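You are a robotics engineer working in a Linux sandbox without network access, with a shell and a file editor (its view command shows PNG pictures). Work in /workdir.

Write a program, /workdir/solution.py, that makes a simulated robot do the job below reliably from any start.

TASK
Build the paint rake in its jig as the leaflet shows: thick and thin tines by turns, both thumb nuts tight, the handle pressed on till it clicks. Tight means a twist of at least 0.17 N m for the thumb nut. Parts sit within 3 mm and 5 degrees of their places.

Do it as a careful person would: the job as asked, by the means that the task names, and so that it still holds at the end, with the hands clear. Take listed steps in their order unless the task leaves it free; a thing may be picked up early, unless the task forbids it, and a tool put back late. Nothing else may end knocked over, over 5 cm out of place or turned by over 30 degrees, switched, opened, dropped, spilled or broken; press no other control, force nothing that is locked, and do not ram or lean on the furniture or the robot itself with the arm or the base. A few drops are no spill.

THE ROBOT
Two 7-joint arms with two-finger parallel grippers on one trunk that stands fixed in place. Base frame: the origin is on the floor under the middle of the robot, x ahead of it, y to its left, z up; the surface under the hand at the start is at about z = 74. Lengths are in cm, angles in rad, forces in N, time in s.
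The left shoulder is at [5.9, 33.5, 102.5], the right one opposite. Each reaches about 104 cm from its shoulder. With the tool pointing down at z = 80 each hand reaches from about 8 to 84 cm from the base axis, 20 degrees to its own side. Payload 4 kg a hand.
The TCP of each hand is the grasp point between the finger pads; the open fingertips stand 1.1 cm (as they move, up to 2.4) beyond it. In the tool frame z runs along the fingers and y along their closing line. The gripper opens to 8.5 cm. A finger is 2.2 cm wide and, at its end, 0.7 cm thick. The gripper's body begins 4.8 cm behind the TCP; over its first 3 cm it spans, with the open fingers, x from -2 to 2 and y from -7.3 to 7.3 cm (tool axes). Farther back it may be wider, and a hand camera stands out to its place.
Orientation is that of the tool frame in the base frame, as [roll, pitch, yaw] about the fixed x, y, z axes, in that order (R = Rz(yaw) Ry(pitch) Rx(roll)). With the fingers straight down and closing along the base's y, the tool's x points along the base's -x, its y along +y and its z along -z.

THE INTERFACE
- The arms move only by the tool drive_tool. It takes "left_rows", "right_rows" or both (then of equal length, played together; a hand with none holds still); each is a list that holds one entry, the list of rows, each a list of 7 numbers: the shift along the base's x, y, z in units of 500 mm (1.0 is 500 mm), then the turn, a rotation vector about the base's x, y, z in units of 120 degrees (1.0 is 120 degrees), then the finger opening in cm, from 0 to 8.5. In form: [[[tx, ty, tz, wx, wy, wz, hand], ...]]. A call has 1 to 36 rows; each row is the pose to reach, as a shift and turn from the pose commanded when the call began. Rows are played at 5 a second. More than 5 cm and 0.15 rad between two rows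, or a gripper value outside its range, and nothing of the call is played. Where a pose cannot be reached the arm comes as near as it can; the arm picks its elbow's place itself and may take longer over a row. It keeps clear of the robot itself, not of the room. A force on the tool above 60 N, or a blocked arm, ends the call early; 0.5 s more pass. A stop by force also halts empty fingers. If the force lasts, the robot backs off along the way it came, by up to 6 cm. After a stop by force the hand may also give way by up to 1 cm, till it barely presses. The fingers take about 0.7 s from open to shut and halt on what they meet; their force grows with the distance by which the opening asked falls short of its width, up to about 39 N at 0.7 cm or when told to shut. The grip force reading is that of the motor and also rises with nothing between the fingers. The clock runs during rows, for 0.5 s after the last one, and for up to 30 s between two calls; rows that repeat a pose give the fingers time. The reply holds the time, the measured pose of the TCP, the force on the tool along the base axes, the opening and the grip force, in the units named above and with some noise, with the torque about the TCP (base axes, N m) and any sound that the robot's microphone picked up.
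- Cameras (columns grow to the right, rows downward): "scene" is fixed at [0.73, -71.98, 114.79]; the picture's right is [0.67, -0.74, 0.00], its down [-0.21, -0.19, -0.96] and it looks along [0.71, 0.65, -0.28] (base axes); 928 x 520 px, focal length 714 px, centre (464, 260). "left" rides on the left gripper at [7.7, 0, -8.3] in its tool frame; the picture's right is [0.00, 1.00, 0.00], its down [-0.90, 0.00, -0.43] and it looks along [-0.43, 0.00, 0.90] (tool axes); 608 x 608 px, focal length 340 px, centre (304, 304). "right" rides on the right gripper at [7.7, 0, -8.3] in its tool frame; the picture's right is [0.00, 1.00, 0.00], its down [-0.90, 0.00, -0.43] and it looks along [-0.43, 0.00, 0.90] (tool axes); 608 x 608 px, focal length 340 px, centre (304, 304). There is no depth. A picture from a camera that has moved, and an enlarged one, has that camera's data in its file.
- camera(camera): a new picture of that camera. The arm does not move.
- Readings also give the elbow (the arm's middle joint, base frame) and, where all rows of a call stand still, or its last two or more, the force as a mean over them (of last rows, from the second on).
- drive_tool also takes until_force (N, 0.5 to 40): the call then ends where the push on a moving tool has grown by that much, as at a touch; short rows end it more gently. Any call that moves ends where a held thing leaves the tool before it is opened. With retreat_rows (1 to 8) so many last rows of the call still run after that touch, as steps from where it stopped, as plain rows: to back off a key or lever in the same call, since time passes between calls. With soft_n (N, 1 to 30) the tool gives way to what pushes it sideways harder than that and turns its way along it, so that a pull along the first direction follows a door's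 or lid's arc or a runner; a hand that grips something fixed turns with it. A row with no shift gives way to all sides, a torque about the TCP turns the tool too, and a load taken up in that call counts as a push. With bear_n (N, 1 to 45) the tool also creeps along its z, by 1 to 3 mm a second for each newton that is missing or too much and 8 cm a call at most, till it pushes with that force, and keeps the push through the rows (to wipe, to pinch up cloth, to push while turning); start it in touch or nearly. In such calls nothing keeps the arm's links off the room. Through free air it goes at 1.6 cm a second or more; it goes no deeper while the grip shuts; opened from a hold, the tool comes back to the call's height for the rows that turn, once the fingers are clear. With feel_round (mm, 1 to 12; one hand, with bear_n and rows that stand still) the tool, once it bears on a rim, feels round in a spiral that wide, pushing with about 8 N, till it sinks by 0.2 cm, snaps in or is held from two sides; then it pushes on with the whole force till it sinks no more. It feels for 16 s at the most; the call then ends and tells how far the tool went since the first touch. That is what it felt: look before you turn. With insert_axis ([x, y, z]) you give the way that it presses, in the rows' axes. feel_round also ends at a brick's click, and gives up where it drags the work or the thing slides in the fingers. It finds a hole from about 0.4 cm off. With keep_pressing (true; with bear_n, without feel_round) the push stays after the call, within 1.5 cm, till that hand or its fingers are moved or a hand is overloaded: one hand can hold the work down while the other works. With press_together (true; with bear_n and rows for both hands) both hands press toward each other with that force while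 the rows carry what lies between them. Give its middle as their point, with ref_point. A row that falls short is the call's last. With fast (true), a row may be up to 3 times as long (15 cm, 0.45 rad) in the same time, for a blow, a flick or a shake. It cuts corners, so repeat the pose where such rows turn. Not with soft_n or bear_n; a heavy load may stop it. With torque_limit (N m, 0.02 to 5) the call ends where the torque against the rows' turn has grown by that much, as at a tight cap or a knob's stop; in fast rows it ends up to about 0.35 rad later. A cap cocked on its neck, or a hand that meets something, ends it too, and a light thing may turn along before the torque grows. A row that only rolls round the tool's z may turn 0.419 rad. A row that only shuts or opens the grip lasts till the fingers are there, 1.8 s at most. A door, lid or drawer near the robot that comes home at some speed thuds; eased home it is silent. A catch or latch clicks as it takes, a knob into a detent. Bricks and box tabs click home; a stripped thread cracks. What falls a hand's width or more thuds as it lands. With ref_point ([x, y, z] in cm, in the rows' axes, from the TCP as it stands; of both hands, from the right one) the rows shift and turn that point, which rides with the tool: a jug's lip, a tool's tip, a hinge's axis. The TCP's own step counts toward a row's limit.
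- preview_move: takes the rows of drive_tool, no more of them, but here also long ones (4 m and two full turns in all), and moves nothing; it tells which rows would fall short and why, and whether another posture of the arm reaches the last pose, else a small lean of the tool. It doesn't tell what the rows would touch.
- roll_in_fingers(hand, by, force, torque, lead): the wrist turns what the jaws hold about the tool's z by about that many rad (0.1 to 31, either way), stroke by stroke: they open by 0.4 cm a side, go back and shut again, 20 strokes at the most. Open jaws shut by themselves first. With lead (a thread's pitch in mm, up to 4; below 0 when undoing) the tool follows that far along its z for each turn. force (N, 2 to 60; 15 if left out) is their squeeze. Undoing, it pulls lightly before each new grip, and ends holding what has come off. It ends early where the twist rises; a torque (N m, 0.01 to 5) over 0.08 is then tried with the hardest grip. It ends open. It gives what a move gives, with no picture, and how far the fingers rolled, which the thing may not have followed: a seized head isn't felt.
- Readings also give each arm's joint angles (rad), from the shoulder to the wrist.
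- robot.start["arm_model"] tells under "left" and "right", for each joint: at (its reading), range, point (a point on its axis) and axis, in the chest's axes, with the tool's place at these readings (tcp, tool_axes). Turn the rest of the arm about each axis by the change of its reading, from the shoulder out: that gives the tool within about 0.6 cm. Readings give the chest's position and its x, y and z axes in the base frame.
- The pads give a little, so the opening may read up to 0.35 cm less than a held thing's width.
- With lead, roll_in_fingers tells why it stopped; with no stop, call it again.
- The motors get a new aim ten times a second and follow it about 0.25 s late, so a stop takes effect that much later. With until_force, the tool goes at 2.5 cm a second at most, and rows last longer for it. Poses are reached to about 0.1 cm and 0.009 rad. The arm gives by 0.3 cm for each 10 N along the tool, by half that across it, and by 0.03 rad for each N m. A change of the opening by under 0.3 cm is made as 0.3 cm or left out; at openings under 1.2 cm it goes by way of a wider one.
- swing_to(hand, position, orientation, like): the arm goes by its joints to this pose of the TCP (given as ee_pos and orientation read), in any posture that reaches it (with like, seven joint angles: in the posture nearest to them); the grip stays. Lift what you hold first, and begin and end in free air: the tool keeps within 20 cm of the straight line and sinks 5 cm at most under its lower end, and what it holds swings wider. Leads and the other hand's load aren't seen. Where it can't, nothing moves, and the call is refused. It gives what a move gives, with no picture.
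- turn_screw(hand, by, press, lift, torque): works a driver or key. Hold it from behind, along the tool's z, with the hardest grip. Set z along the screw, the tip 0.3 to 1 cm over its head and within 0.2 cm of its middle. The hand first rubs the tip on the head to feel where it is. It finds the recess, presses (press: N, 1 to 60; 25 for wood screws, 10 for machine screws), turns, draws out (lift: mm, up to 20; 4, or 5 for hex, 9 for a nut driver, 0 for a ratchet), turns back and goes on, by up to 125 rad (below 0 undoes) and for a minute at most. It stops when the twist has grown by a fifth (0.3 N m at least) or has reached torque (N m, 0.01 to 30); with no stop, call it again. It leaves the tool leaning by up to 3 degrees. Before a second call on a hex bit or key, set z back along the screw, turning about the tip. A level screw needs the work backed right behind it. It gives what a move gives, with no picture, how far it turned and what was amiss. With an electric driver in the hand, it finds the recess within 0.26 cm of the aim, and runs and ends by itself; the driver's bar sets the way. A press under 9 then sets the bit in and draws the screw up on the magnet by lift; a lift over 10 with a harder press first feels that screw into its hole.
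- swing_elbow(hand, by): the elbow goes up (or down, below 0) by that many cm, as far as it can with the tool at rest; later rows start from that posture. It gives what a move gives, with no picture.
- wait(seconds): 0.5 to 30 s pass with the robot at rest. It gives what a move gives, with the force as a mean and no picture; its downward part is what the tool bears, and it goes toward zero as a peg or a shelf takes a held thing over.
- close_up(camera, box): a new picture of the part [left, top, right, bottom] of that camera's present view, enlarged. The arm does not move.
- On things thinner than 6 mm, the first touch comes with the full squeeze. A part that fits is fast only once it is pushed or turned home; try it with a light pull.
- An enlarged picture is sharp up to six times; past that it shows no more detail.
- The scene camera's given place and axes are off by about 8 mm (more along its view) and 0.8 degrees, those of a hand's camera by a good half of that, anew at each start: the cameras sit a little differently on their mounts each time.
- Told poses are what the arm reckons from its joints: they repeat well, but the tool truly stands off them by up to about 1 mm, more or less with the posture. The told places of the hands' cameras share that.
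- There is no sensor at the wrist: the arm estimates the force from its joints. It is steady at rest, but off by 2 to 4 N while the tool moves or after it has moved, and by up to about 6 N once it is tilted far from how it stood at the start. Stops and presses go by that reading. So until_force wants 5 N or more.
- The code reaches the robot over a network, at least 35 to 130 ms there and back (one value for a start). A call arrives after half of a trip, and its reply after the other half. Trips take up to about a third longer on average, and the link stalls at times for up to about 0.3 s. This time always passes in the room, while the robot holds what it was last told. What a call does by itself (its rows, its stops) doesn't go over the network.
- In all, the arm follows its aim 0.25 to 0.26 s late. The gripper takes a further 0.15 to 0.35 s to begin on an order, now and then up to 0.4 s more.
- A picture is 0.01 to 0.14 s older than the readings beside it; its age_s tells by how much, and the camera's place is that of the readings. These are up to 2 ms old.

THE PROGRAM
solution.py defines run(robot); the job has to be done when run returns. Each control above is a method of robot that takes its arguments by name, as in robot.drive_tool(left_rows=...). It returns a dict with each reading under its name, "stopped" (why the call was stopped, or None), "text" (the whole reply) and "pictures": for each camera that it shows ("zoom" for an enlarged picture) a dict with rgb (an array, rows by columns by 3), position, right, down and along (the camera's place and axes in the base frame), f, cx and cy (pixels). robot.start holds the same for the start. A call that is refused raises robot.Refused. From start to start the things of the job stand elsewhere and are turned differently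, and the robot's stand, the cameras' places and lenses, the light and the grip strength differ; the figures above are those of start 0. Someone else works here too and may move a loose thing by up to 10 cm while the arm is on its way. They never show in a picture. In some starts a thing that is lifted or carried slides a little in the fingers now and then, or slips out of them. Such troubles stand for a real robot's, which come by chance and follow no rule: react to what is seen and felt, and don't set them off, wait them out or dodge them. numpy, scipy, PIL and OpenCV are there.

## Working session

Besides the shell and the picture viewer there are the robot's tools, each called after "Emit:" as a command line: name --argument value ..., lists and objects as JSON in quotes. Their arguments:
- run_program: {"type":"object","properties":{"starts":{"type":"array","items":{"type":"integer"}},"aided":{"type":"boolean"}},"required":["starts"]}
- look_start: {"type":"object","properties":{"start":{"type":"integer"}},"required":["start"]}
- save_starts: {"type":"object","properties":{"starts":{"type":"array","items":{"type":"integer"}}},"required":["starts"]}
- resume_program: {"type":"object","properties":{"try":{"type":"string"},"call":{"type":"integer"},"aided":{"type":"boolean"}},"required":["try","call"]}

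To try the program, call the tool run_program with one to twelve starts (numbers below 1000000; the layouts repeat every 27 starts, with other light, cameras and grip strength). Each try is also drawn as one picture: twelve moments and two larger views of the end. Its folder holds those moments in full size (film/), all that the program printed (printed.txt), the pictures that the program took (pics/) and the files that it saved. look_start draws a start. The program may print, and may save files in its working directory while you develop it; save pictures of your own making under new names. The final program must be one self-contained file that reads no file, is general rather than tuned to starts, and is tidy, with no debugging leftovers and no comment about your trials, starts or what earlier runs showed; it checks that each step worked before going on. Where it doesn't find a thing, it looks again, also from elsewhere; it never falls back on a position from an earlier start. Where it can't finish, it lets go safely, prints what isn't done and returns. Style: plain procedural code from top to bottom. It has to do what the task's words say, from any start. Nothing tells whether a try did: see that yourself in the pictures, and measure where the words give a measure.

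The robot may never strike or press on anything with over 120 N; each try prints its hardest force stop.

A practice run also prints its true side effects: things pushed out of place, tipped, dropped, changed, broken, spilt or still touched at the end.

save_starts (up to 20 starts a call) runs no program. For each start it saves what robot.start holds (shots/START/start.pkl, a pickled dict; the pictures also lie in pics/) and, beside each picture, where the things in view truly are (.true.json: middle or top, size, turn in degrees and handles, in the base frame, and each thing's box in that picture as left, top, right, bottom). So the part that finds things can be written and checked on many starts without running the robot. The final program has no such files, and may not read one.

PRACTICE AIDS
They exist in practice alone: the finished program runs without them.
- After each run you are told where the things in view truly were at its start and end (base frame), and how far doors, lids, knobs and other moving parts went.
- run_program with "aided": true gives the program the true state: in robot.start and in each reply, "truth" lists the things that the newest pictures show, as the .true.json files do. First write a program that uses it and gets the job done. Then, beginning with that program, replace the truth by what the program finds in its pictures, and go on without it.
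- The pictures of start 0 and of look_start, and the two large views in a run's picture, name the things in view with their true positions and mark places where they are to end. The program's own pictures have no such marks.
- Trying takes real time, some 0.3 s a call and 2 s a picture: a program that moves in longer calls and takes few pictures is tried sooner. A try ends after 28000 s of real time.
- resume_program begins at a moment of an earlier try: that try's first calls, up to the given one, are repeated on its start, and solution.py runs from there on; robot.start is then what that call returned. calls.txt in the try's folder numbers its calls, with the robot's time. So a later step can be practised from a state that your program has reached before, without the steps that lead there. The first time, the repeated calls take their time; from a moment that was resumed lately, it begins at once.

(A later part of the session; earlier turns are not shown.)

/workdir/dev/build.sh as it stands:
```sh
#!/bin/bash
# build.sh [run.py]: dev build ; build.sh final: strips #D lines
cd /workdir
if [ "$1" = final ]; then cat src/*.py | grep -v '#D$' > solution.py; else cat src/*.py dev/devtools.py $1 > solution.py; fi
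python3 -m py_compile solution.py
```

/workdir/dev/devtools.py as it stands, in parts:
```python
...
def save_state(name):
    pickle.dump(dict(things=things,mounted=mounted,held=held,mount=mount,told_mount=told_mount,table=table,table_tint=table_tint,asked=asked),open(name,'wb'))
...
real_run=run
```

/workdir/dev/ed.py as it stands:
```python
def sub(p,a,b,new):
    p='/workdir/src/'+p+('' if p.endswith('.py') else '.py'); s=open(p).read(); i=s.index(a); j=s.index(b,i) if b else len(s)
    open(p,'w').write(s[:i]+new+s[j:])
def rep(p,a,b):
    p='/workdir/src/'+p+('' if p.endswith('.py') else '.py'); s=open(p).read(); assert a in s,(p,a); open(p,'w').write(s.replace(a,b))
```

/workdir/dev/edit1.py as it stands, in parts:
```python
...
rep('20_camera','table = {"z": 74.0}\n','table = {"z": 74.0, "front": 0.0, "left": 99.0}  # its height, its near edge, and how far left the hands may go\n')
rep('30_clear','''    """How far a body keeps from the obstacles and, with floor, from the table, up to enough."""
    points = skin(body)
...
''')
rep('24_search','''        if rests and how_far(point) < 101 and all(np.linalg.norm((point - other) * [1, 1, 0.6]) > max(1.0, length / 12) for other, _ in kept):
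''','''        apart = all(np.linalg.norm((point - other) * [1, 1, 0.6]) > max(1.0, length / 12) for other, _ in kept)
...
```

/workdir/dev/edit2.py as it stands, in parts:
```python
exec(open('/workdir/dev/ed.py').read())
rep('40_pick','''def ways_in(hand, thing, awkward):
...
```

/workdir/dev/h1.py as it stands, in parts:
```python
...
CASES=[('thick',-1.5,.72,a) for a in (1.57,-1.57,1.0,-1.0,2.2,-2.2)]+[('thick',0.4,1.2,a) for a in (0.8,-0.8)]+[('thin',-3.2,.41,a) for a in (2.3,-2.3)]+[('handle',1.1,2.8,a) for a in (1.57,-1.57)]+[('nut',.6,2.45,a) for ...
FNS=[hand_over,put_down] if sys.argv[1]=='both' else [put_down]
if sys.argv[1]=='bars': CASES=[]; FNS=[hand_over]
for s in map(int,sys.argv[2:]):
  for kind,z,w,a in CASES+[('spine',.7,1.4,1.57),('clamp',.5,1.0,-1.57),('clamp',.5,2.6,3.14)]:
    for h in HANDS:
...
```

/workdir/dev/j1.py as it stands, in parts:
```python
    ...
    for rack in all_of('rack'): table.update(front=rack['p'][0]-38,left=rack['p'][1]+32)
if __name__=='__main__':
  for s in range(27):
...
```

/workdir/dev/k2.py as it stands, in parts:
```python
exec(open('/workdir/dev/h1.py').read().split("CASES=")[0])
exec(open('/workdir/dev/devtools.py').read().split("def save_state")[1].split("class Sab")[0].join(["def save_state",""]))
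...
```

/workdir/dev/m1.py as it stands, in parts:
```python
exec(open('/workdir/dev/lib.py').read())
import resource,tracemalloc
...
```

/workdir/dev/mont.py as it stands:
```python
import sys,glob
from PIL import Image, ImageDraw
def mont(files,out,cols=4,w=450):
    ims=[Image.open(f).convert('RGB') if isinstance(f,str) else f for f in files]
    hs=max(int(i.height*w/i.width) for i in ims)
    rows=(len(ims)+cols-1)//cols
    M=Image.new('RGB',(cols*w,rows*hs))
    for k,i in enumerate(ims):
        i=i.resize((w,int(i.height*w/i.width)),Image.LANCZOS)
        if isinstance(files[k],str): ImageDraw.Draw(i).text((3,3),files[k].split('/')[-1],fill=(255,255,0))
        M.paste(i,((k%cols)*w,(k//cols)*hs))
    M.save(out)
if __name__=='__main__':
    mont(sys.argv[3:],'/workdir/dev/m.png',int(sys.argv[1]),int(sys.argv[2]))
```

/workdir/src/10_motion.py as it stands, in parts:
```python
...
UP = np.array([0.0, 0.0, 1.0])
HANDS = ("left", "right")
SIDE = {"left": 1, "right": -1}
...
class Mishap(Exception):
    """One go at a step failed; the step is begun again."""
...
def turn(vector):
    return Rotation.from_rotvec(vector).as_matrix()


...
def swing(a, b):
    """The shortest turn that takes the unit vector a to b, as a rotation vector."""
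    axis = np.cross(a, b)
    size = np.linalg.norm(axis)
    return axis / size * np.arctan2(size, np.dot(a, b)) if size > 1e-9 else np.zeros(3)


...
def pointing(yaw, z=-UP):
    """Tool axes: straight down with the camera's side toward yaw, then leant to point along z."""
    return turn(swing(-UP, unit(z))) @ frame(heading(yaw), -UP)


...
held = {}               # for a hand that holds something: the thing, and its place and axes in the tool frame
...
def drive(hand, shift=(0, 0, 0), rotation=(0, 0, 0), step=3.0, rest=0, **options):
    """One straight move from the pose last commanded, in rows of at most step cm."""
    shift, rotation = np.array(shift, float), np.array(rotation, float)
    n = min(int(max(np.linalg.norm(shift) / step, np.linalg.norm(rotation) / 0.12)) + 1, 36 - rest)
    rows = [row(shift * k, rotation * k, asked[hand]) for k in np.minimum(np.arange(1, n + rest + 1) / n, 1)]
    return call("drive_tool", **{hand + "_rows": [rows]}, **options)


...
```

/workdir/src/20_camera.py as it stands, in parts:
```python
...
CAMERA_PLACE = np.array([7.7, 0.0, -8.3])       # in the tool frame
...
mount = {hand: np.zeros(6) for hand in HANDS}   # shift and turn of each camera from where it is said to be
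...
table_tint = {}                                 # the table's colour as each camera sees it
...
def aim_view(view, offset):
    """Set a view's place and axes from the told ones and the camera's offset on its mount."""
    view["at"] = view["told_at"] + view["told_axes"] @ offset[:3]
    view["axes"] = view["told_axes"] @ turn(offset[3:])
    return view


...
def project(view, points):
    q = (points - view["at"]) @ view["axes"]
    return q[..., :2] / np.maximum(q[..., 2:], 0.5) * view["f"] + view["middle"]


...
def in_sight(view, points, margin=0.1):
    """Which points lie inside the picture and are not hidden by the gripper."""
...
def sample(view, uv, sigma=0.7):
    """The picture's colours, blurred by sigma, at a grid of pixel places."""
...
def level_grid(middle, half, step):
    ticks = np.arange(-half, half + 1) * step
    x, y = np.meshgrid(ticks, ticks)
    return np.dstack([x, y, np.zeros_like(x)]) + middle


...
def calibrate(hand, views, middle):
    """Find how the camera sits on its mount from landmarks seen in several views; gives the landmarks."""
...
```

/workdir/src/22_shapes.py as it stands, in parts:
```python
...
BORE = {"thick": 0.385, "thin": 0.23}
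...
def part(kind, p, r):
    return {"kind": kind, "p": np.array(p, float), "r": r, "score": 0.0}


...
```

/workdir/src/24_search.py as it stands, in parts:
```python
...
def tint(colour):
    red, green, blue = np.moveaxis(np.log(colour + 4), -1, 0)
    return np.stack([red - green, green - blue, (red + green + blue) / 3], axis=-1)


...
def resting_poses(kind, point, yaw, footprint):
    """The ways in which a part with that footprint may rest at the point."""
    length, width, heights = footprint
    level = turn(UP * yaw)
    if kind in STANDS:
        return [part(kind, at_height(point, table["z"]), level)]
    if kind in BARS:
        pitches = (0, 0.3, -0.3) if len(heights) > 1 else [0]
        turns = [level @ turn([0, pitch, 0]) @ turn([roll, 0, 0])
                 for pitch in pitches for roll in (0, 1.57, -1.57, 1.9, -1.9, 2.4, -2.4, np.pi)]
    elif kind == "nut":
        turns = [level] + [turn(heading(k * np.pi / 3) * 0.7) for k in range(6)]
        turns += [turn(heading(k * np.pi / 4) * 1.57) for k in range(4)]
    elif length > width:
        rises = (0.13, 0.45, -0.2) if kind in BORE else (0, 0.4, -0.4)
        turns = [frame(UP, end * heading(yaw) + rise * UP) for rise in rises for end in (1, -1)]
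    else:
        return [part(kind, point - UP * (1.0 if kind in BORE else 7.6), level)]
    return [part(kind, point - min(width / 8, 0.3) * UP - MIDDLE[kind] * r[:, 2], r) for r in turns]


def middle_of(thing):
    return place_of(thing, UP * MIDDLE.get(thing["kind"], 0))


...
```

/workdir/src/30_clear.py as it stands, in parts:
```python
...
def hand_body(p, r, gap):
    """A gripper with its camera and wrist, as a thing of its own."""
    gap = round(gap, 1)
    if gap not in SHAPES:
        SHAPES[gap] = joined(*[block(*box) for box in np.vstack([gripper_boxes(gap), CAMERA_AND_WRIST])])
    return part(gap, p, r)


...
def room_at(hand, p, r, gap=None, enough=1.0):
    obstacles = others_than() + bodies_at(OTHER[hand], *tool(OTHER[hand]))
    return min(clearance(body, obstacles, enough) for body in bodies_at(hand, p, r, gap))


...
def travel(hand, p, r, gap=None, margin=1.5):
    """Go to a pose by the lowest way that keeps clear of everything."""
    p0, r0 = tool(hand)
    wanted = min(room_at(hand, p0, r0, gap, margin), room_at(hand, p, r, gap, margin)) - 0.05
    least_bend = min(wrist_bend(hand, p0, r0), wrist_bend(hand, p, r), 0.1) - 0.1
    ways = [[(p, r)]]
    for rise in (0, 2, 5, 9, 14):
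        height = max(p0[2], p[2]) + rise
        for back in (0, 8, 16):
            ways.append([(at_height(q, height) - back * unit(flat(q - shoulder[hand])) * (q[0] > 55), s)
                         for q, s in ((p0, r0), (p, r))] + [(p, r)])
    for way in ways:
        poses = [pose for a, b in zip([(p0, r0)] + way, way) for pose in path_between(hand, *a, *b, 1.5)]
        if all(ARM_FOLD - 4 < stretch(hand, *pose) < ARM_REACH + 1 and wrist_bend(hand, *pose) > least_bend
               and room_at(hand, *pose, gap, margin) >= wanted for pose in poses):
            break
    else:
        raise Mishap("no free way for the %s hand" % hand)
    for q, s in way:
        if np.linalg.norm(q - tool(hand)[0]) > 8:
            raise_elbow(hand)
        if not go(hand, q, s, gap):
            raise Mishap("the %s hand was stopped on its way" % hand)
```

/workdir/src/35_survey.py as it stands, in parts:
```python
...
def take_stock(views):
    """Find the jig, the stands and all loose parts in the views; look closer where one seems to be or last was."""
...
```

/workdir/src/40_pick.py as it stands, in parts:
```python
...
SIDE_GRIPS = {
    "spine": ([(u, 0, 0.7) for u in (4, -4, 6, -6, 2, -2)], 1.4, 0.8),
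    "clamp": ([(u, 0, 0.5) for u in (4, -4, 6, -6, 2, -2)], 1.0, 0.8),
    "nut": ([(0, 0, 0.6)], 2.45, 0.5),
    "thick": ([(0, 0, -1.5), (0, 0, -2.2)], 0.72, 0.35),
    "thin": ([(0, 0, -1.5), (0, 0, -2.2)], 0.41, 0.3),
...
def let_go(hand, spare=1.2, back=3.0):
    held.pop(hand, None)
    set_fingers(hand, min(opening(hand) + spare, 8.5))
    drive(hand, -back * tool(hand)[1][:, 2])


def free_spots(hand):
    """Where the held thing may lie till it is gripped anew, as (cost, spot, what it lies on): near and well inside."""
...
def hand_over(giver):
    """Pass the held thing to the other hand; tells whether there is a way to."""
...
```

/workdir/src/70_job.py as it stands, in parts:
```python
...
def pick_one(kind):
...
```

View /workdir/runs/044_start118/film.png

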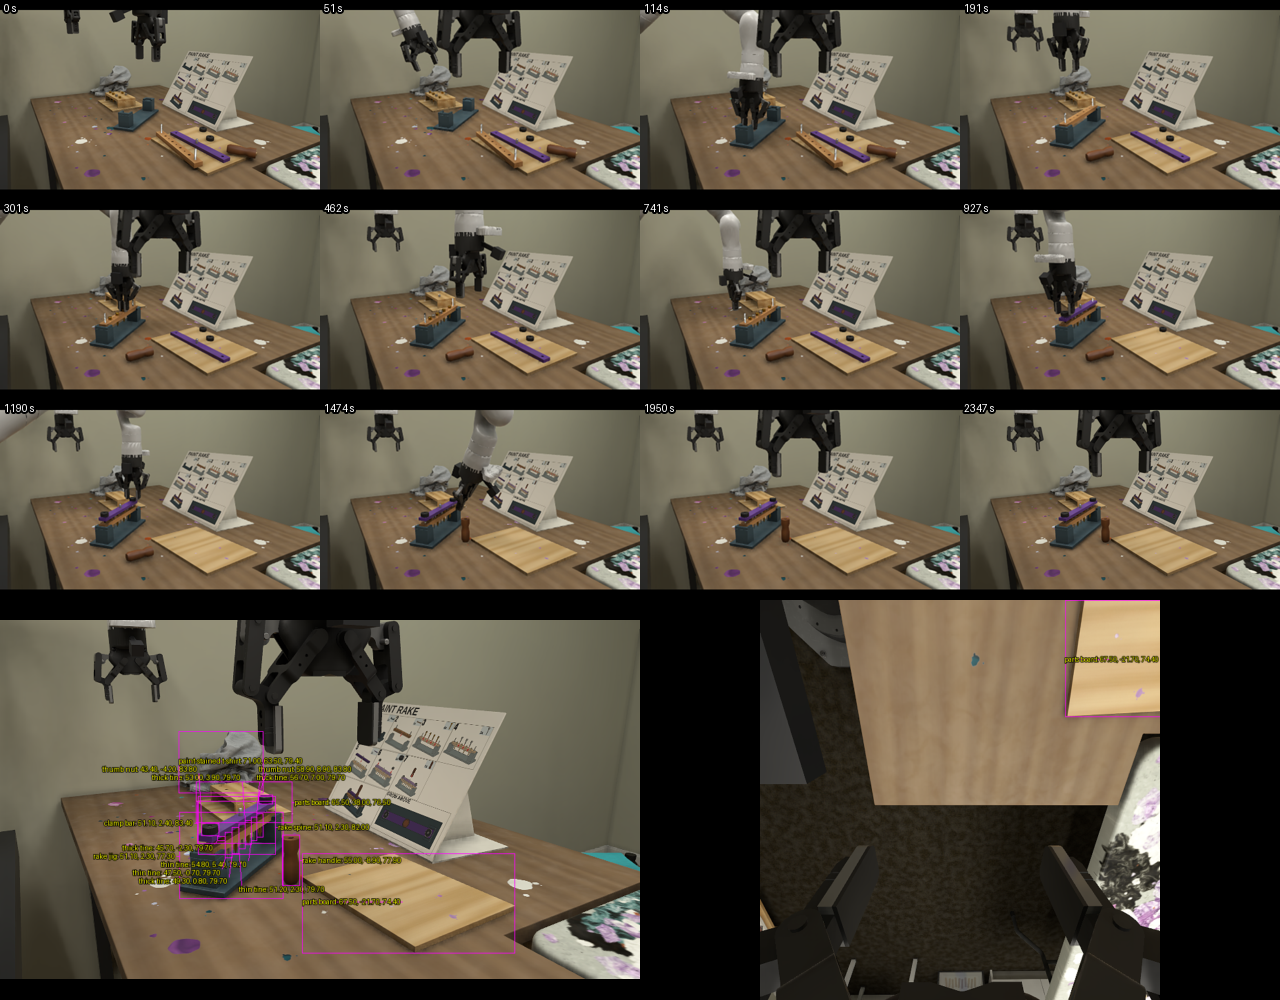

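```bash
cd /workdir && cat dev/pics.py; ls runs/044_start118/pics | tail -4; cat runs/044_start118/pics/$(ls runs/044_start118/pics | grep json | tail -1); awk '$2>=500 && $2<=660' runs/044_start118/calls.txt | awk '{printf "%s:%s:%s ", $1,$2,substr($4,1,5)}'
```

```text
# pics.py RUN_START t0 t1 : montage of the program's pictures between two robot times
import sys,glob,re
sys.path.insert(0,'/workdir/dev')
from mont import mont
from PIL import Image,ImageDraw
run=glob.glob('/workdir/runs/'+sys.argv[1].replace('_','_start'))[0]
T=[float(l.split()[1]) for l in open(run+'/calls.txt') if l.split()[-1] in('camera','close_up')]
P=sorted(p for p in glob.glob(run+'/pics/*.png'))
P=P[len(P)-len(T):]
ims=[]
for t,p in zip(T,P):
    if float(sys.argv[2])<=t<=float(sys.argv[3]):
        im=Image.open(p).convert('RGB').resize((300,300)); ImageDraw.Draw(im).text((4,4),'%.0f %s'%(t,p.split('/')[-1]),fill=(255,255,0)); ims.append(im)
mont(ims,'/workdir/dev/m.png',min(6,len(ims)),260)
997_zoom.json
997_zoom.png
999_zoom.json
999_zoom.png
{"position": [54.61, -0.65, 101.27], "right": [-0.162, -0.9287, 0.3336], "down": [-0.9495, 0.2387, 0.2036], "along": [-0.2687, -0.2838, -0.9205], "f": 1666.4, "cx": 313.8, "cy": 804.1, "age_s": 0.093}333:500.2:drive 334:500.5:camer 335:503.6:drive 336:503.8:camer 337:507.8:drive 338:508.0:camer 339:510.0:drive 340:528.9:drive 341:529.1:close 342:532.0:drive 343:532.2:close 344:535.4:drive 345:535.6:close 346:538.0:drive 347:538.2:close 348:540.7:drive 349:540.9:close 350:542.3:drive 351:543.9:drive 352:546.9:drive 353:553.3:drive 354:553.6:close 355:556.2:drive 356:556.4:close 357:559.6:drive 358:560.1:close 359:562.6:drive 360:562.8:close 361:566.0:drive 362:566.2:close 363:567.4:drive 364:569.5:drive 365:572.5:drive 366:578.5:drive 367:578.7:close 368:581.2:drive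 369:581.4:close 370:583.9:drive 371:584.2:close 372:586.6:drive 373:586.8:close 374:590.0:drive 375:590.3:close 376:591.5:drive 377:593.0:drive 378:596.3:drive 379:602.6:drive 380:602.9:close 381:605.5:drive 382:605.7:close 383:608.9:drive 384:609.1:close 385:611.6:drive 386:611.9:close 387:614.5:drive 388:614.7:close 389:615.9:drive 390:617.4:drive 391:620.9:drive 392:627.1:drive 393:627.4:close 394:628.8:drive 395:629.0:close 396:630.1:drive 397:631.0:drive 398:632.7:drive 399:633.6:drive 400:635.0:drive 401:635.9:drive 402:637.8:drive 403:638.0:close 404:643.2:drive 405:643.4:close 406:647.6:drive 407:647.9:close 408:649.8:drive 409:650.2:close 410:651.6:drive 411:652.5:drive 412:656.5:drive 413:657.9:drive 414:659.2:drive 
```

```bash
cd /workdir && sed -i 's|^P=sorted(p for p in glob.glob(run+./pics/\*.png.))|P=sorted(glob.glob(run+"/pics/*.png"),key=lambda p:int(p.split("/")[-1].split("_")[0]))|' dev/pics.py && grep ^P= dev/pics.py && python3 dev/pics.py 044_118 600 745
```

```text
P=sorted(glob.glob(run+"/pics/*.png"),key=lambda p:int(p.split("/")[-1].split("_")[0]))
P=P[len(P)-len(T):]
```

View /workdir/dev/m.png

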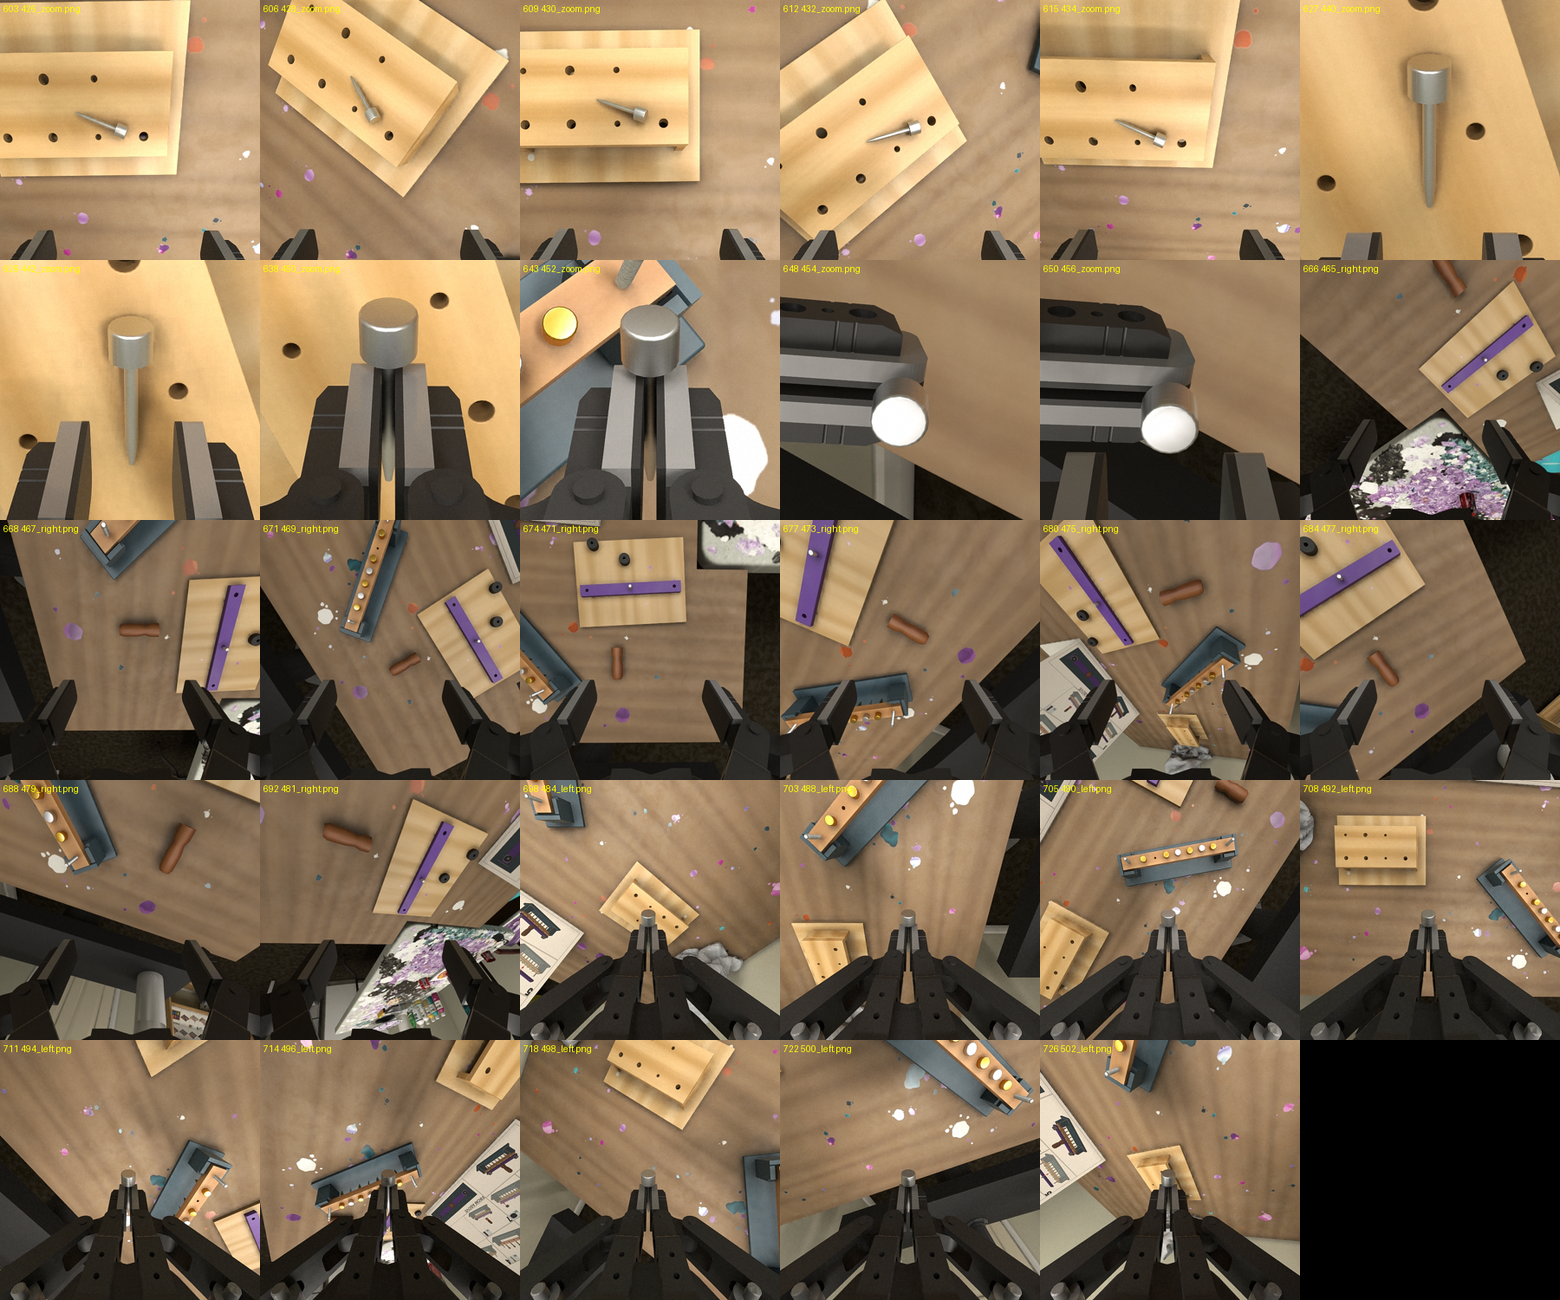

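```bash
cd /workdir && python3 - <<'EOF'
exec(open('/workdir/dev/ed.py').read())
rep('24_search','''    else:
        return [part(kind, point - UP * (1.0 if kind in BORE else 7.6), level)]
''','''    elif kind == "handle":
        return [part(kind, point - 7.6 * UP, level), part(kind, point + 0.2 * UP, turn([np.pi, 0, 0]))]
    else:
        return [part(kind, point - UP, level)]
''')
rep('30_clear','''    wanted = min(room_at(hand, p0, r0, gap, margin), room_at(hand, p, r, gap, margin)) - 0.05
''','''    at_ends = min(room_at(hand, p0, r0, gap, margin), room_at(hand, p, r, gap, margin))
''')
rep('30_clear','''    for way in ways:
        poses =''','''    for wanted, way in product((at_ends - 0.05, at_ends / 2 - 0.05), ways):
        poses =''')
EOF
cat > dev/frompics.py <<'EOF'
exec(open('/workdir/dev/lib.py').read())
AX=Rotation.from_matrix(np.column_stack([[0,1,0],[-.903,0,-.43],[-.43,0,.903]])).as_matrix()
def pic_views(run):
    run=glob.glob('/workdir/runs/'+run.replace('_','_start'))[0]
    T=[float(l.split()[1]) for l in open(run+'/calls.txt') if l.split()[-1] in('camera','close_up')]
    P=sorted(glob.glob(run+"/pics/*.png"),key=lambda p:int(p.split("/")[-1].split("_")[0])); return list(zip(T,P[len(P)-len(T):]))
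def load_view(p,hand=None,gap=8.5):
    J=json.load(open(p[:-3]+'json')); hand=hand or p.split('_')[-1][:-4]
    ax=Rotation.from_matrix(np.column_stack([J['right'],J['down'],J['along']])).as_matrix(); r=ax@AX.T; at=np.array(J['position'])
    f=J.get('f',340.)
    return aim_view(dict(hand=hand,rgb=np.array(Image.open(p).convert('RGB')),f=f,middle=np.array([J.get('cx',304),J.get('cy',304)])-.5,told_at=at,told_axes=ax,tool=(at-r@CAMERA_PLACE,r),gap=gap,moving=[hand_body(np.array([42,40*-SIDE[hand],102.]),pointing(0),8.5)]),mount[hand])
def set_up(L):
    V=[load_view(p) for t,p in L[:18]]
    for h in HANDS:
        own_=[v for v in V if v['hand']==h]; calibrate(h,own_,np.array([57,18*SIDE[h],74.3]))
        g=level_grid(np.array([55,15*SIDE[h],74.]),35,.8); table_tint[h]=np.median(np.vstack([tint(sample(v,project(v,g)))[in_sight(v,g)] for v in own_]),axis=0)
    return V
if __name__=='__main__':
    L=pic_views(sys.argv[1]); set_up(L)
    V=[load_view(p) for t,p in L if t>float(sys.argv[2]) and 'zoom' not in p][:18]
    take_stock(V)
    for t in things: print(t['kind'],middle_of(t),t['r'][:,2],round(t['score'],2))
EOF
python3 dev/frompics.py 044_118 1474
cat > dev/h5.py <<'EOF'
src=open('/workdir/dev/h1.py').read()
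exec(src.replace("FNS=[hand_over,put_down] if","CASES=[('handle',1.1,2.8,a) for a in (3.14159,2.9,-2.6)]\nFNS=[hand_over,put_down] if").replace("CASES+[('spine',.7,1.4,1.57),('clamp',.5,1.0,-1.57),('clamp',.5,2.6,3.14)]","CASES"))
EOF
python3 dev/h5.py both 10 0 6
```

```text
   closer clamp [51.18  3.16 80.72] 3
   closer handle [55.16 -8.76 77.9 ] 3
   closer nut [ 83.46 -38.61  74.82] 3
   closer nut [ 79.61 -45.59  75.43] 3
   closer thin [83.63 24.09 74.8 ] 3
   closer thin [81.92 11.44 75.9 ] 3
   closer thin [83.12 25.01 75.16] 3
   closer thin [82.22  7.82 74.68] 3
   closer thin [82.38 17.19 75.17] 3
leaflet [81.51  6.88 74.  ] [ 0.29 -0.03  0.96] 0.0
board [ 67.65 -21.55  73.9 ] [ 0. -0.  1.] 0.74
rack [65.36 37.94 73.92] [0. 0. 1.] 0.73
jig [50.99  2.2  74.05] [-0.    0.01  1.  ] 0.63
10 handle 1.1 3.14159 l False 2s | at [50. 21. 84.] z [-0.8  0.  -0.6] bend 0.88 top [-0.8  0.  -0.6] 0s
10 handle 1.1 3.14159 r False 4s | at [ 53. -14.  84.] z [-0.4 -0.7 -0.6] bend 0.82 top [-0.4 -0.7 -0.6] 0s
10 handle 1.1 2.9 l False 2s | at [47. 21. 83.] z [-0.8  0.  -0.6] bend 0.91 top [-0.9  0.  -0.4] 0s
10 handle 1.1 2.9 r False 4s | at [ 50. -22.  83.] z [ 0.   0.8 -0.6] bend 0.46 top [ 0.   0.9 -0.4] 0s
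10 handle 1.1 -2.6 l at [56.  1. 91.] bends 0.18 0.37/0.28 tw -1.4 0.6 0s | at [46. 22. 80.] z [ 0.  -0.9 -0.5] bend 0.42 top [ 0. -1.  0.] 0s
10 handle 1.1 -2.6 r at [56. -1. 97.] bends 0.20 0.37/0.28 tw 1.4 -0.6 1s | !!no free way for the right hand 1s
0 handle 1.1 3.14159 l False 2s | at [45. 25. 84.] z [-0.  -0.8 -0.6] bend 0.51 top [-0.  -0.8 -0.6] 0s
0 handle 1.1 3.14159 r False 6s | at [ 45. -21.  84.] z [-0.7 -0.4 -0.6] bend 0.95 top [-0.7 -0.4 -0.6] 0s
0 handle 1.1 2.9 l False 2s | at [44. 25. 83.] z [-0.  -0.8 -0.6] bend 0.49 top [-0.  -0.9 -0.4] 0s
0 handle 1.1 2.9 r False 4s | at [ 48. -18.  83.] z [-0.7 -0.4 -0.6] bend 0.86 top [-0.8 -0.5 -0.4] 0s
0 handle 1.1 -2.6 l at [56.  1. 91.] bends 0.18 0.37/0.28 tw -1.4 0.6 0s | at [50. -6. 80.] z [ 0.7  0.4 -0.5] bend 0.41 top [0.9 0.5 0. ] 0s
0 handle 1.1 -2.6 r at [56. -1. 91.] bends 0.18 0.37/0.27 tw 1.4 -0.6 1s | at [47. -9. 80.] z [ 0.7 -0.4 -0.5] bend 0.19 top [ 0.9 -0.5  0. ] 0s
6 handle 1.1 3.14159 l False 2s | at [49. 22. 84.] z [-0.4 -0.7 -0.6] bend 0.79 top [-0.4 -0.7 -0.6] 0s
6 handle 1.1 3.14159 r False 5s | at [ 55. -12.  84.] z [-0.7  0.4 -0.6] bend 0.81 top [-0.7  0.4 -0.6] 0s
6 handle 1.1 2.9 l False 2s | at [49. 21. 83.] z [-0.4 -0.7 -0.6] bend 0.78 top [-0.5 -0.8 -0.4] 0s
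6 handle 1.1 2.9 r False 4s | at [55. -9. 83.] z [-0.7  0.4 -0.6] bend 0.75 top [-0.8  0.5 -0.4] 0s
6 handle 1.1 -2.6 l at [56.  1. 91.] bends 0.18 0.37/0.28 tw -1.4 0.6 0s | at [ 54. -12.  80.] z [ 0.7  0.4 -0.5] bend 0.47 top [0.9 0.5 0. ] 0s
6 handle 1.1 -2.6 r at [56. -1. 91.] bends 0.18 0.37/0.27 tw 1.4 -0.6 0s | at [ 52. -19.  80.] z [-0.   0.9 -0.5] bend 0.39 top [-0.  1.  0.] 0s
```

```bash
cd /workdir && cat > dev/r11.py <<'EOF'
MAX_MISHAPS=16
real_secure=secure_handle; DONE=[]
def secure_handle():
    global offered_face
    real_secure()
    if DONE: return
    DONE.append(1); keep=offered_face,SIDE_GRIPS['handle']
    try:
        SIDE_GRIPS['handle']=([(0,0,6.3)],2.7,1.0); pick_one('handle'); SIDE_GRIPS['handle']=keep[1]
        offered_face=lambda g:-UP
        print('flip',hand_over(*held))
    finally: offered_face,SIDE_GRIPS['handle']=keep
    (h,(t,gp,gr)),=held.items()
    spot=min(free_spots(h),key=lambda s:s[0])[1]
    r=turn(swing(pointing(0)@gr[:,2],-UP))@pointing(0); p=spot+7.8*UP-r@gp
    travel(h,p+3*UP,r); drive(h,-3.3*UP,step=.2,until_force=6); let_go(h,2,5)
    raise Mishap('stood on end at %s'%spot)
def run(bot):
    real_run(bot); save_state('state.pkl')
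EOF
dev/build.sh dev/r11.py
```

```text
(no output)
```

Emit:
run_program --starts '[118,108,114]'

```text
start 118: the program ran to its end; ended at 1620 s after 897 calls; force stops 2, the hardest at 60 N; side effects: none; picture: runs/045_start118/film.png
truly, at the start (base frame, cm): rake jig middle [62.6, 11.9, 77.3], turned -141.0 degrees; rake spine middle [59.4, -20.1, 77.1], turned 84.0 degrees; thick tine middle [62.5, 31.4, 77.6], turned -90.0 degrees; thin tine middle [67.5, 44.6, 77.6], turned -90.0 degrees; thick tine middle [62.5, 44.6, 77.6], turned -90.0 degrees; thin tine middle [67.5, 35.8, 77.6], turned -90.0 degrees; thick tine middle [67.5, 40.2, 77.6], turned -90.0 degrees; thin tine middle [62.5, 35.8, 77.6], turned -90.0 degrees; thick tine middle [62.5, 40.2, 77.6], turned -90.0 degrees; clamp bar middle [65.8, -21.8, 76.1], turned -87.0 degrees; thumb nut middle [75.8, -13.0, 75.5], turned 31.0 degrees; thumb nut middle [72.5, -20.3, 75.5], turned -128.0 degrees; rake handle middle [72.7, -32.7, 76.2], turned -52.0 degrees; parts board middle [67.5, -21.7, 74.4], turned -87.0 degrees; parts board middle [65.5, 38.0, 76.5], turned -90.0 degrees
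truly, at the end (base frame, cm): rake jig middle [61.5, 11.0, 77.3], turned -141.0 degrees; rake spine middle [61.4, 11.0, 82.0], turned 39.0 degrees; thin tine middle [65.1, 14.0, 79.7], turned -6.0 degrees; thick tine middle [66.9, 15.6, 79.7], turned -20.0 degrees; thin tine middle [57.7, 7.9, 79.7], turned -6.0 degrees; thick tine middle [59.5, 9.5, 79.7], turned 0.0 degrees; thin tine middle [61.4, 11.0, 79.7], turned 3.0 degrees; thick tine middle [63.3, 12.6, 79.7], turned -6.0 degrees; clamp bar middle [61.4, 11.1, 83.4], turned -140.0 degrees; thumb nut middle [69.3, 17.5, 83.8], turned -101.0 degrees; thumb nut middle [53.5, 4.6, 83.8], turned -165.0 degrees; rake handle middle [61.4, 11.1, 87.1], turned -167.0 degrees; parts board middle [65.5, 38.0, 76.5], turned -90.0 degrees; parts board middle [67.6, -21.6, 74.4], turned -87.0 degrees; paint-stained t-shirt middle [71.0, 63.5, 79.4], its own corners (two of the hem, then the upper outer ends) [[73.1, 72.8, 74.2], [72.8, 69.2, 74.1], [63.2, 73.3, 76.1], [69.4, 73.0, 74.2]], the middle of its top edge [71.2, 58.6, 83.9], 12% lying open
flip True
At 193 s: stood on end at [52.   -9.   73.97].
At 587 s: the fingers missed the clamp bar.
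At 695 s: the fingers missed the clamp bar.
At 1442 s: the handle is not where it was.
The rake is built.

start 108: the program ran to its end; ended at 1368 s after 728 calls; force stops 0; side effects: none; picture: runs/045_start108/film.png
truly, at the start (base frame, cm): rake jig middle [60.5, 6.4, 77.3], turned 173.0 degrees; rake spine middle [53.3, -31.8, 77.1], turned -93.0 degrees; thick tine middle [57.5, 21.4, 77.6], turned -90.0 degrees; thin tine middle [62.5, 34.6, 77.6], turned -90.0 degrees; thick tine middle [57.5, 34.6, 77.6], turned -90.0 degrees; thin tine middle [62.5, 25.8, 77.6], turned -90.0 degrees; thick tine middle [62.5, 30.2, 77.6], turned -90.0 degrees; thin tine middle [57.5, 25.8, 77.6], turned -90.0 degrees; thick tine middle [57.5, 30.2, 77.6], turned -90.0 degrees; clamp bar middle [59.1, -32.2, 76.1], turned -93.0 degrees; thumb nut middle [69.7, -20.4, 75.5], turned -20.0 degrees; thumb nut middle [71.7, -26.3, 75.2], turned -156.0 degrees; rake handle middle [65.2, -41.7, 76.3], turned 52.0 degrees; parts board middle [60.5, 28.0, 76.5], turned -90.0 degrees; parts board middle [60.8, -32.3, 74.4], turned -93.0 degrees; paint-stained t-shirt middle [66.0, 53.5, 79.4], its own corners (two of the hem, then the upper outer ends) [[68.1, 62.9, 74.2], [67.7, 59.2, 74.1], [58.2, 63.3, 76.1], [64.4, 63.0, 74.2]], the middle of its top edge [66.2, 48.6, 83.9], 12% lying open
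truly, at the end (base frame, cm): rake jig middle [60.3, 6.5, 77.3], turned 174.0 degrees; rake spine middle [60.2, 6.5, 82.0], turned 174.0 degrees; clamp bar middle [60.2, 6.5, 83.4], turned 174.0 degrees; thumb nut middle [70.4, 5.3, 83.8], turned -75.0 degrees; thumb nut middle [50.1, 7.6, 83.8], turned 92.0 degrees; rake handle middle [60.2, 6.5, 87.1], turned -148.0 degrees; parts board middle [60.5, 28.0, 76.5], turned -90.0 degrees; parts board middle [60.8, -32.3, 74.4], turned -93.0 degrees; paint-stained t-shirt middle [66.0, 53.5, 79.4], its own corners (two of the hem, then the upper outer ends) [[68.1, 62.9, 74.2], [67.7, 59.2, 74.1], [58.2, 63.3, 76.1], [64.4, 63.0, 74.2]], the middle of its top edge [66.2, 48.6, 83.9], 12% lying open
flip True
At 184 s: stood on end at [54.   -3.   74.01].
At 1185 s: the handle is not where it was.
The rake is built.

start 114: the program ran to its end; ended at 2503 s after 1273 calls; force stops 0; side effects: none; picture: runs/045_start114/film.png
truly, at the start (base frame, cm): rake jig middle [66.3, 1.9, 77.3], turned -2.0 degrees; rake spine middle [60.1, -33.1, 76.9], turned -79.0 degrees; thick tine middle [67.5, 16.4, 77.6], turned -90.0 degrees; thin tine middle [72.5, 29.6, 77.6], turned -90.0 degrees; thick tine middle [67.5, 29.6, 77.6], turned -90.0 degrees; thin tine middle [72.5, 20.8, 77.6], turned -90.0 degrees; thick tine middle [72.5, 25.2, 77.6], turned -90.0 degrees; thin tine middle [67.5, 20.8, 77.6], turned -90.0 degrees; thick tine middle [67.5, 25.2, 77.6], turned -90.0 degrees; clamp bar middle [71.7, -44.2, 76.1], turned -87.0 degrees; thumb nut middle [74.9, -26.1, 75.5], turned 156.0 degrees; thumb nut middle [81.8, -33.6, 75.3], turned -38.0 degrees; rake handle middle [82.4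, -42.4, 75.9], turned 48.0 degrees; parts board middle [71.4, -37.1, 74.4], turned -88.0 degrees; parts board middle [70.5, 23.0, 76.5], turned -90.0 degrees
truly, at the end (base frame, cm): 
flip True
At 217 s: stood on end at [55.   -6.   74.04].
At 815 s: no room to grip the thumb nut.
At 973 s: the thumb nut is not where it was.
At 1455 s: a nut is not seen on its stud.
At 1615 s: no thumb nut is found where a hand can grip it.
At 1725 s: the thumb nut is not where it was.
At 1841 s: no thumb nut is found where a hand can grip it.
At 1997 s: no thumb nut is found where a hand can grip it.
At 2140 s: the thumb nut is not where it was.
At 2335 s: the thumb nut is not where it was.
At 2497 s: the thumb nut is not where it was.
Stopped: the thumb nut is not where it was. Not done: tighten the thumb nuts; press the handle on; slide the jig back to its place; look the rake over.
```

```bash
cd /workdir && grep -n -A14 "===== lay the clamp" runs/045_start118/log.txt | cut -c1-260; grep -n "clamp" runs/045_start118/log.txt | head -24 | cut -c1-200; grep -n "its limit" runs/045_start118/log.txt | cut -c1-200
```

```text
178:===== lay the clamp bar on ('clamp', 0)
179-t569 look clamp p [ 65.83 -21.72  74.87] d [-0.04  0.03  0.05] rot [ 0.02  0.19 -0.05] s0.85 n0 #69
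180-t570 look clamp p [ 65.82 -21.72  74.87] d [-0.01  0.    0.  ] rot [-0.02  0.17 -0.01] s0.52 n0 #70
181-  grasp right clamp colour [np.float32(0.46)] cost 0.3 z [-0. -0. -1.] tips [-0.   -0.    0.18] gap 4.2
182-  call drive_tool {'until_force': 10} t 575.3 right [ 66.46 -21.62  79.37] F [-0.6 -0.7  1.4] op 4.29 stopped in row 5 (right hand): the force on the tool changed ["stopped in row 5 (right hand): the force on the tool changed by as much as was asked; the c
183-  call drive_tool {'until_force': 10} t 578.7 right [ 66.06 -21.7   78.08] F [0.6 0.7 1.2] op 4.17 stopped in row 7 (right hand): the force on the tool changed ["stopped in row 7 (right hand): the force on the tool changed by as much as was asked; the comm
184-  call drive_tool {'until_force': 10} t 580.8 right [ 66.14 -21.66  78.  ] F [-0.7 -1.7  9.3] op 4.29  []
185-  call drive_tool {} t 584.3 right [ 65.58 -21.73  77.31] F [-2.   0.6  1.4] op 0.0 stopped in row 1 (right hand): the force on the tool passed  ['stopped in row 1 (right hand): the force on the tool passed its limit at 60 N (the readings are from after th
186-MISHAP t587 the fingers missed the clamp bar
187-  stock leaflet [81.51  6.63 73.97] [ 0.29 -0.03  0.96] yaw-95 s0.00
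188-  stock board [ 67.53 -21.69  73.86] [-0. -0.  1.] yaw93 s0.75
189-  stock rack [65.4  37.98 73.89] [-0.  0.  1.] yaw90 s0.78
190-  stock jig [50.91  2.27 74.07] [-0. -0.  1.] yaw40 s0.81
191-  stock spine [50.82  2.21 79.88] [-0.01 -0.    1.  ] yaw40 s0.83
192-  stock thick [45.19 -2.52 80.97] [-0.01  0.    1.  ] yaw40 s0.85
14:  stock clamp [ 65.81 -21.73  74.83] [-0.  0.  1.] yaw93 s0.80
69:  stock clamp [ 65.87 -21.75  74.82] [-0.  0.  1.] yaw93 s0.75
178:===== lay the clamp bar on ('clamp', 0)
179:t569 look clamp p [ 65.83 -21.72  74.87] d [-0.04  0.03  0.05] rot [ 0.02  0.19 -0.05] s0.85 n0 #69
180:t570 look clamp p [ 65.82 -21.72  74.87] d [-0.01  0.    0.  ] rot [-0.02  0.17 -0.01] s0.52 n0 #70
181:  grasp right clamp colour [np.float32(0.46)] cost 0.3 z [-0. -0. -1.] tips [-0.   -0.    0.18] gap 4.2
186:MISHAP t587 the fingers missed the clamp bar
199:  stock clamp [ 70.09 -20.25  74.87] [0.01 0.   1.  ] yaw92 s0.75
203:t680 look clamp p [ 70.1  -20.18  74.89] d [0.01 0.07 0.02] rot [ 0.1  -0.04 -0.12] s0.86 n0 #71
204:t682 look clamp p [ 70.13 -20.19  74.89] d [ 0.03 -0.01 -0.  ] rot [-0.01 -0.17  0.02] s0.87 n0 #72
205:  grasp right clamp colour [np.float32(0.89)] cost 0.3 z [-0.01  0.   -1.  ] tips [0.01 0.03 0.18] gap 4.2
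208:MISHAP t695 the fingers missed the clamp bar
222:  stock clamp [ 70.18 -20.23  74.86] [-0.01 -0.    1.  ] yaw93 s0.78
226:t804 look clamp p [ 70.22 -20.24  74.88] d [ 0.03 -0.01  0.02] rot [-0.05  0.59 -0.15] s0.87 n0 #73
227:t806 look clamp p [ 70.2  -20.23  74.89] d [-0.01  0.01  0.01] rot [-0.    0.28 -0.02] s0.89 n0 #74
228:  grasp right clamp colour [np.float32(0.87)] cost 0.9 z [ 0.  0. -1.] tips [ 3.99 -0.01  0.17] gap 4.2
230:t814 hold clamp p [ 70.14 -20.26  77.85] d [0.03 0.06 0.03] rot [0.2  0.14 0.13] s0.85 n0 #75
233:t820 hold clamp p [50.88  2.25 84.97] d [-0.05  0.01  0.  ] rot [-0.01  0.8  -0.09] s0.68 n0 #78
234:t820 hold clamp p [50.96  2.32 84.63] d [0.06 0.01 0.34] rot [-0.03  3.84 -0.1 ] s0.85 n0 #79
235:t821 hold clamp p [50.95  2.27 84.85] d [ 0. -0. -0.] rot [-0.01  0.04  0.  ] s0.86 n0 #80
238:t834 look clamp p [50.84  2.26 82.12] d [-0.05 -0.06 -0.18] rot [-0.22  0.33  0.08] s0.84 n0 #81
344:  stock clamp [50.84  2.28 82.1 ] [ 0.01 -0.01  1.  ] yaw40 s0.84
362:t1544 look clamp p [50.91  2.35 82.11] d [0.07 0.08 0.01] rot [-0.01  0.01  0.11] s0.82 n0 #133
363:t1546 look clamp p [50.91  2.35 82.09] d [ 0.   -0.01 -0.02] rot [-0.15 -0.05  0.05] s0.82 n0 #134
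185:  call drive_tool {} t 584.3 right [ 65.58 -21.73  77.31] F [-2.   0.6  1.4] op 0.0 stopped in row 1 (right hand): the force on the tool passed  ['stopped in row 1 (right hand): the force on the t
207:  call drive_tool {} t 690.4 right [ 70.12 -20.19  78.39] F [-0.7 -0.5 -0.4] op 1.2 stopped in row 1 (right hand): the force on the tool passed  ['stopped in row 1 (right hand): the force on the t
```

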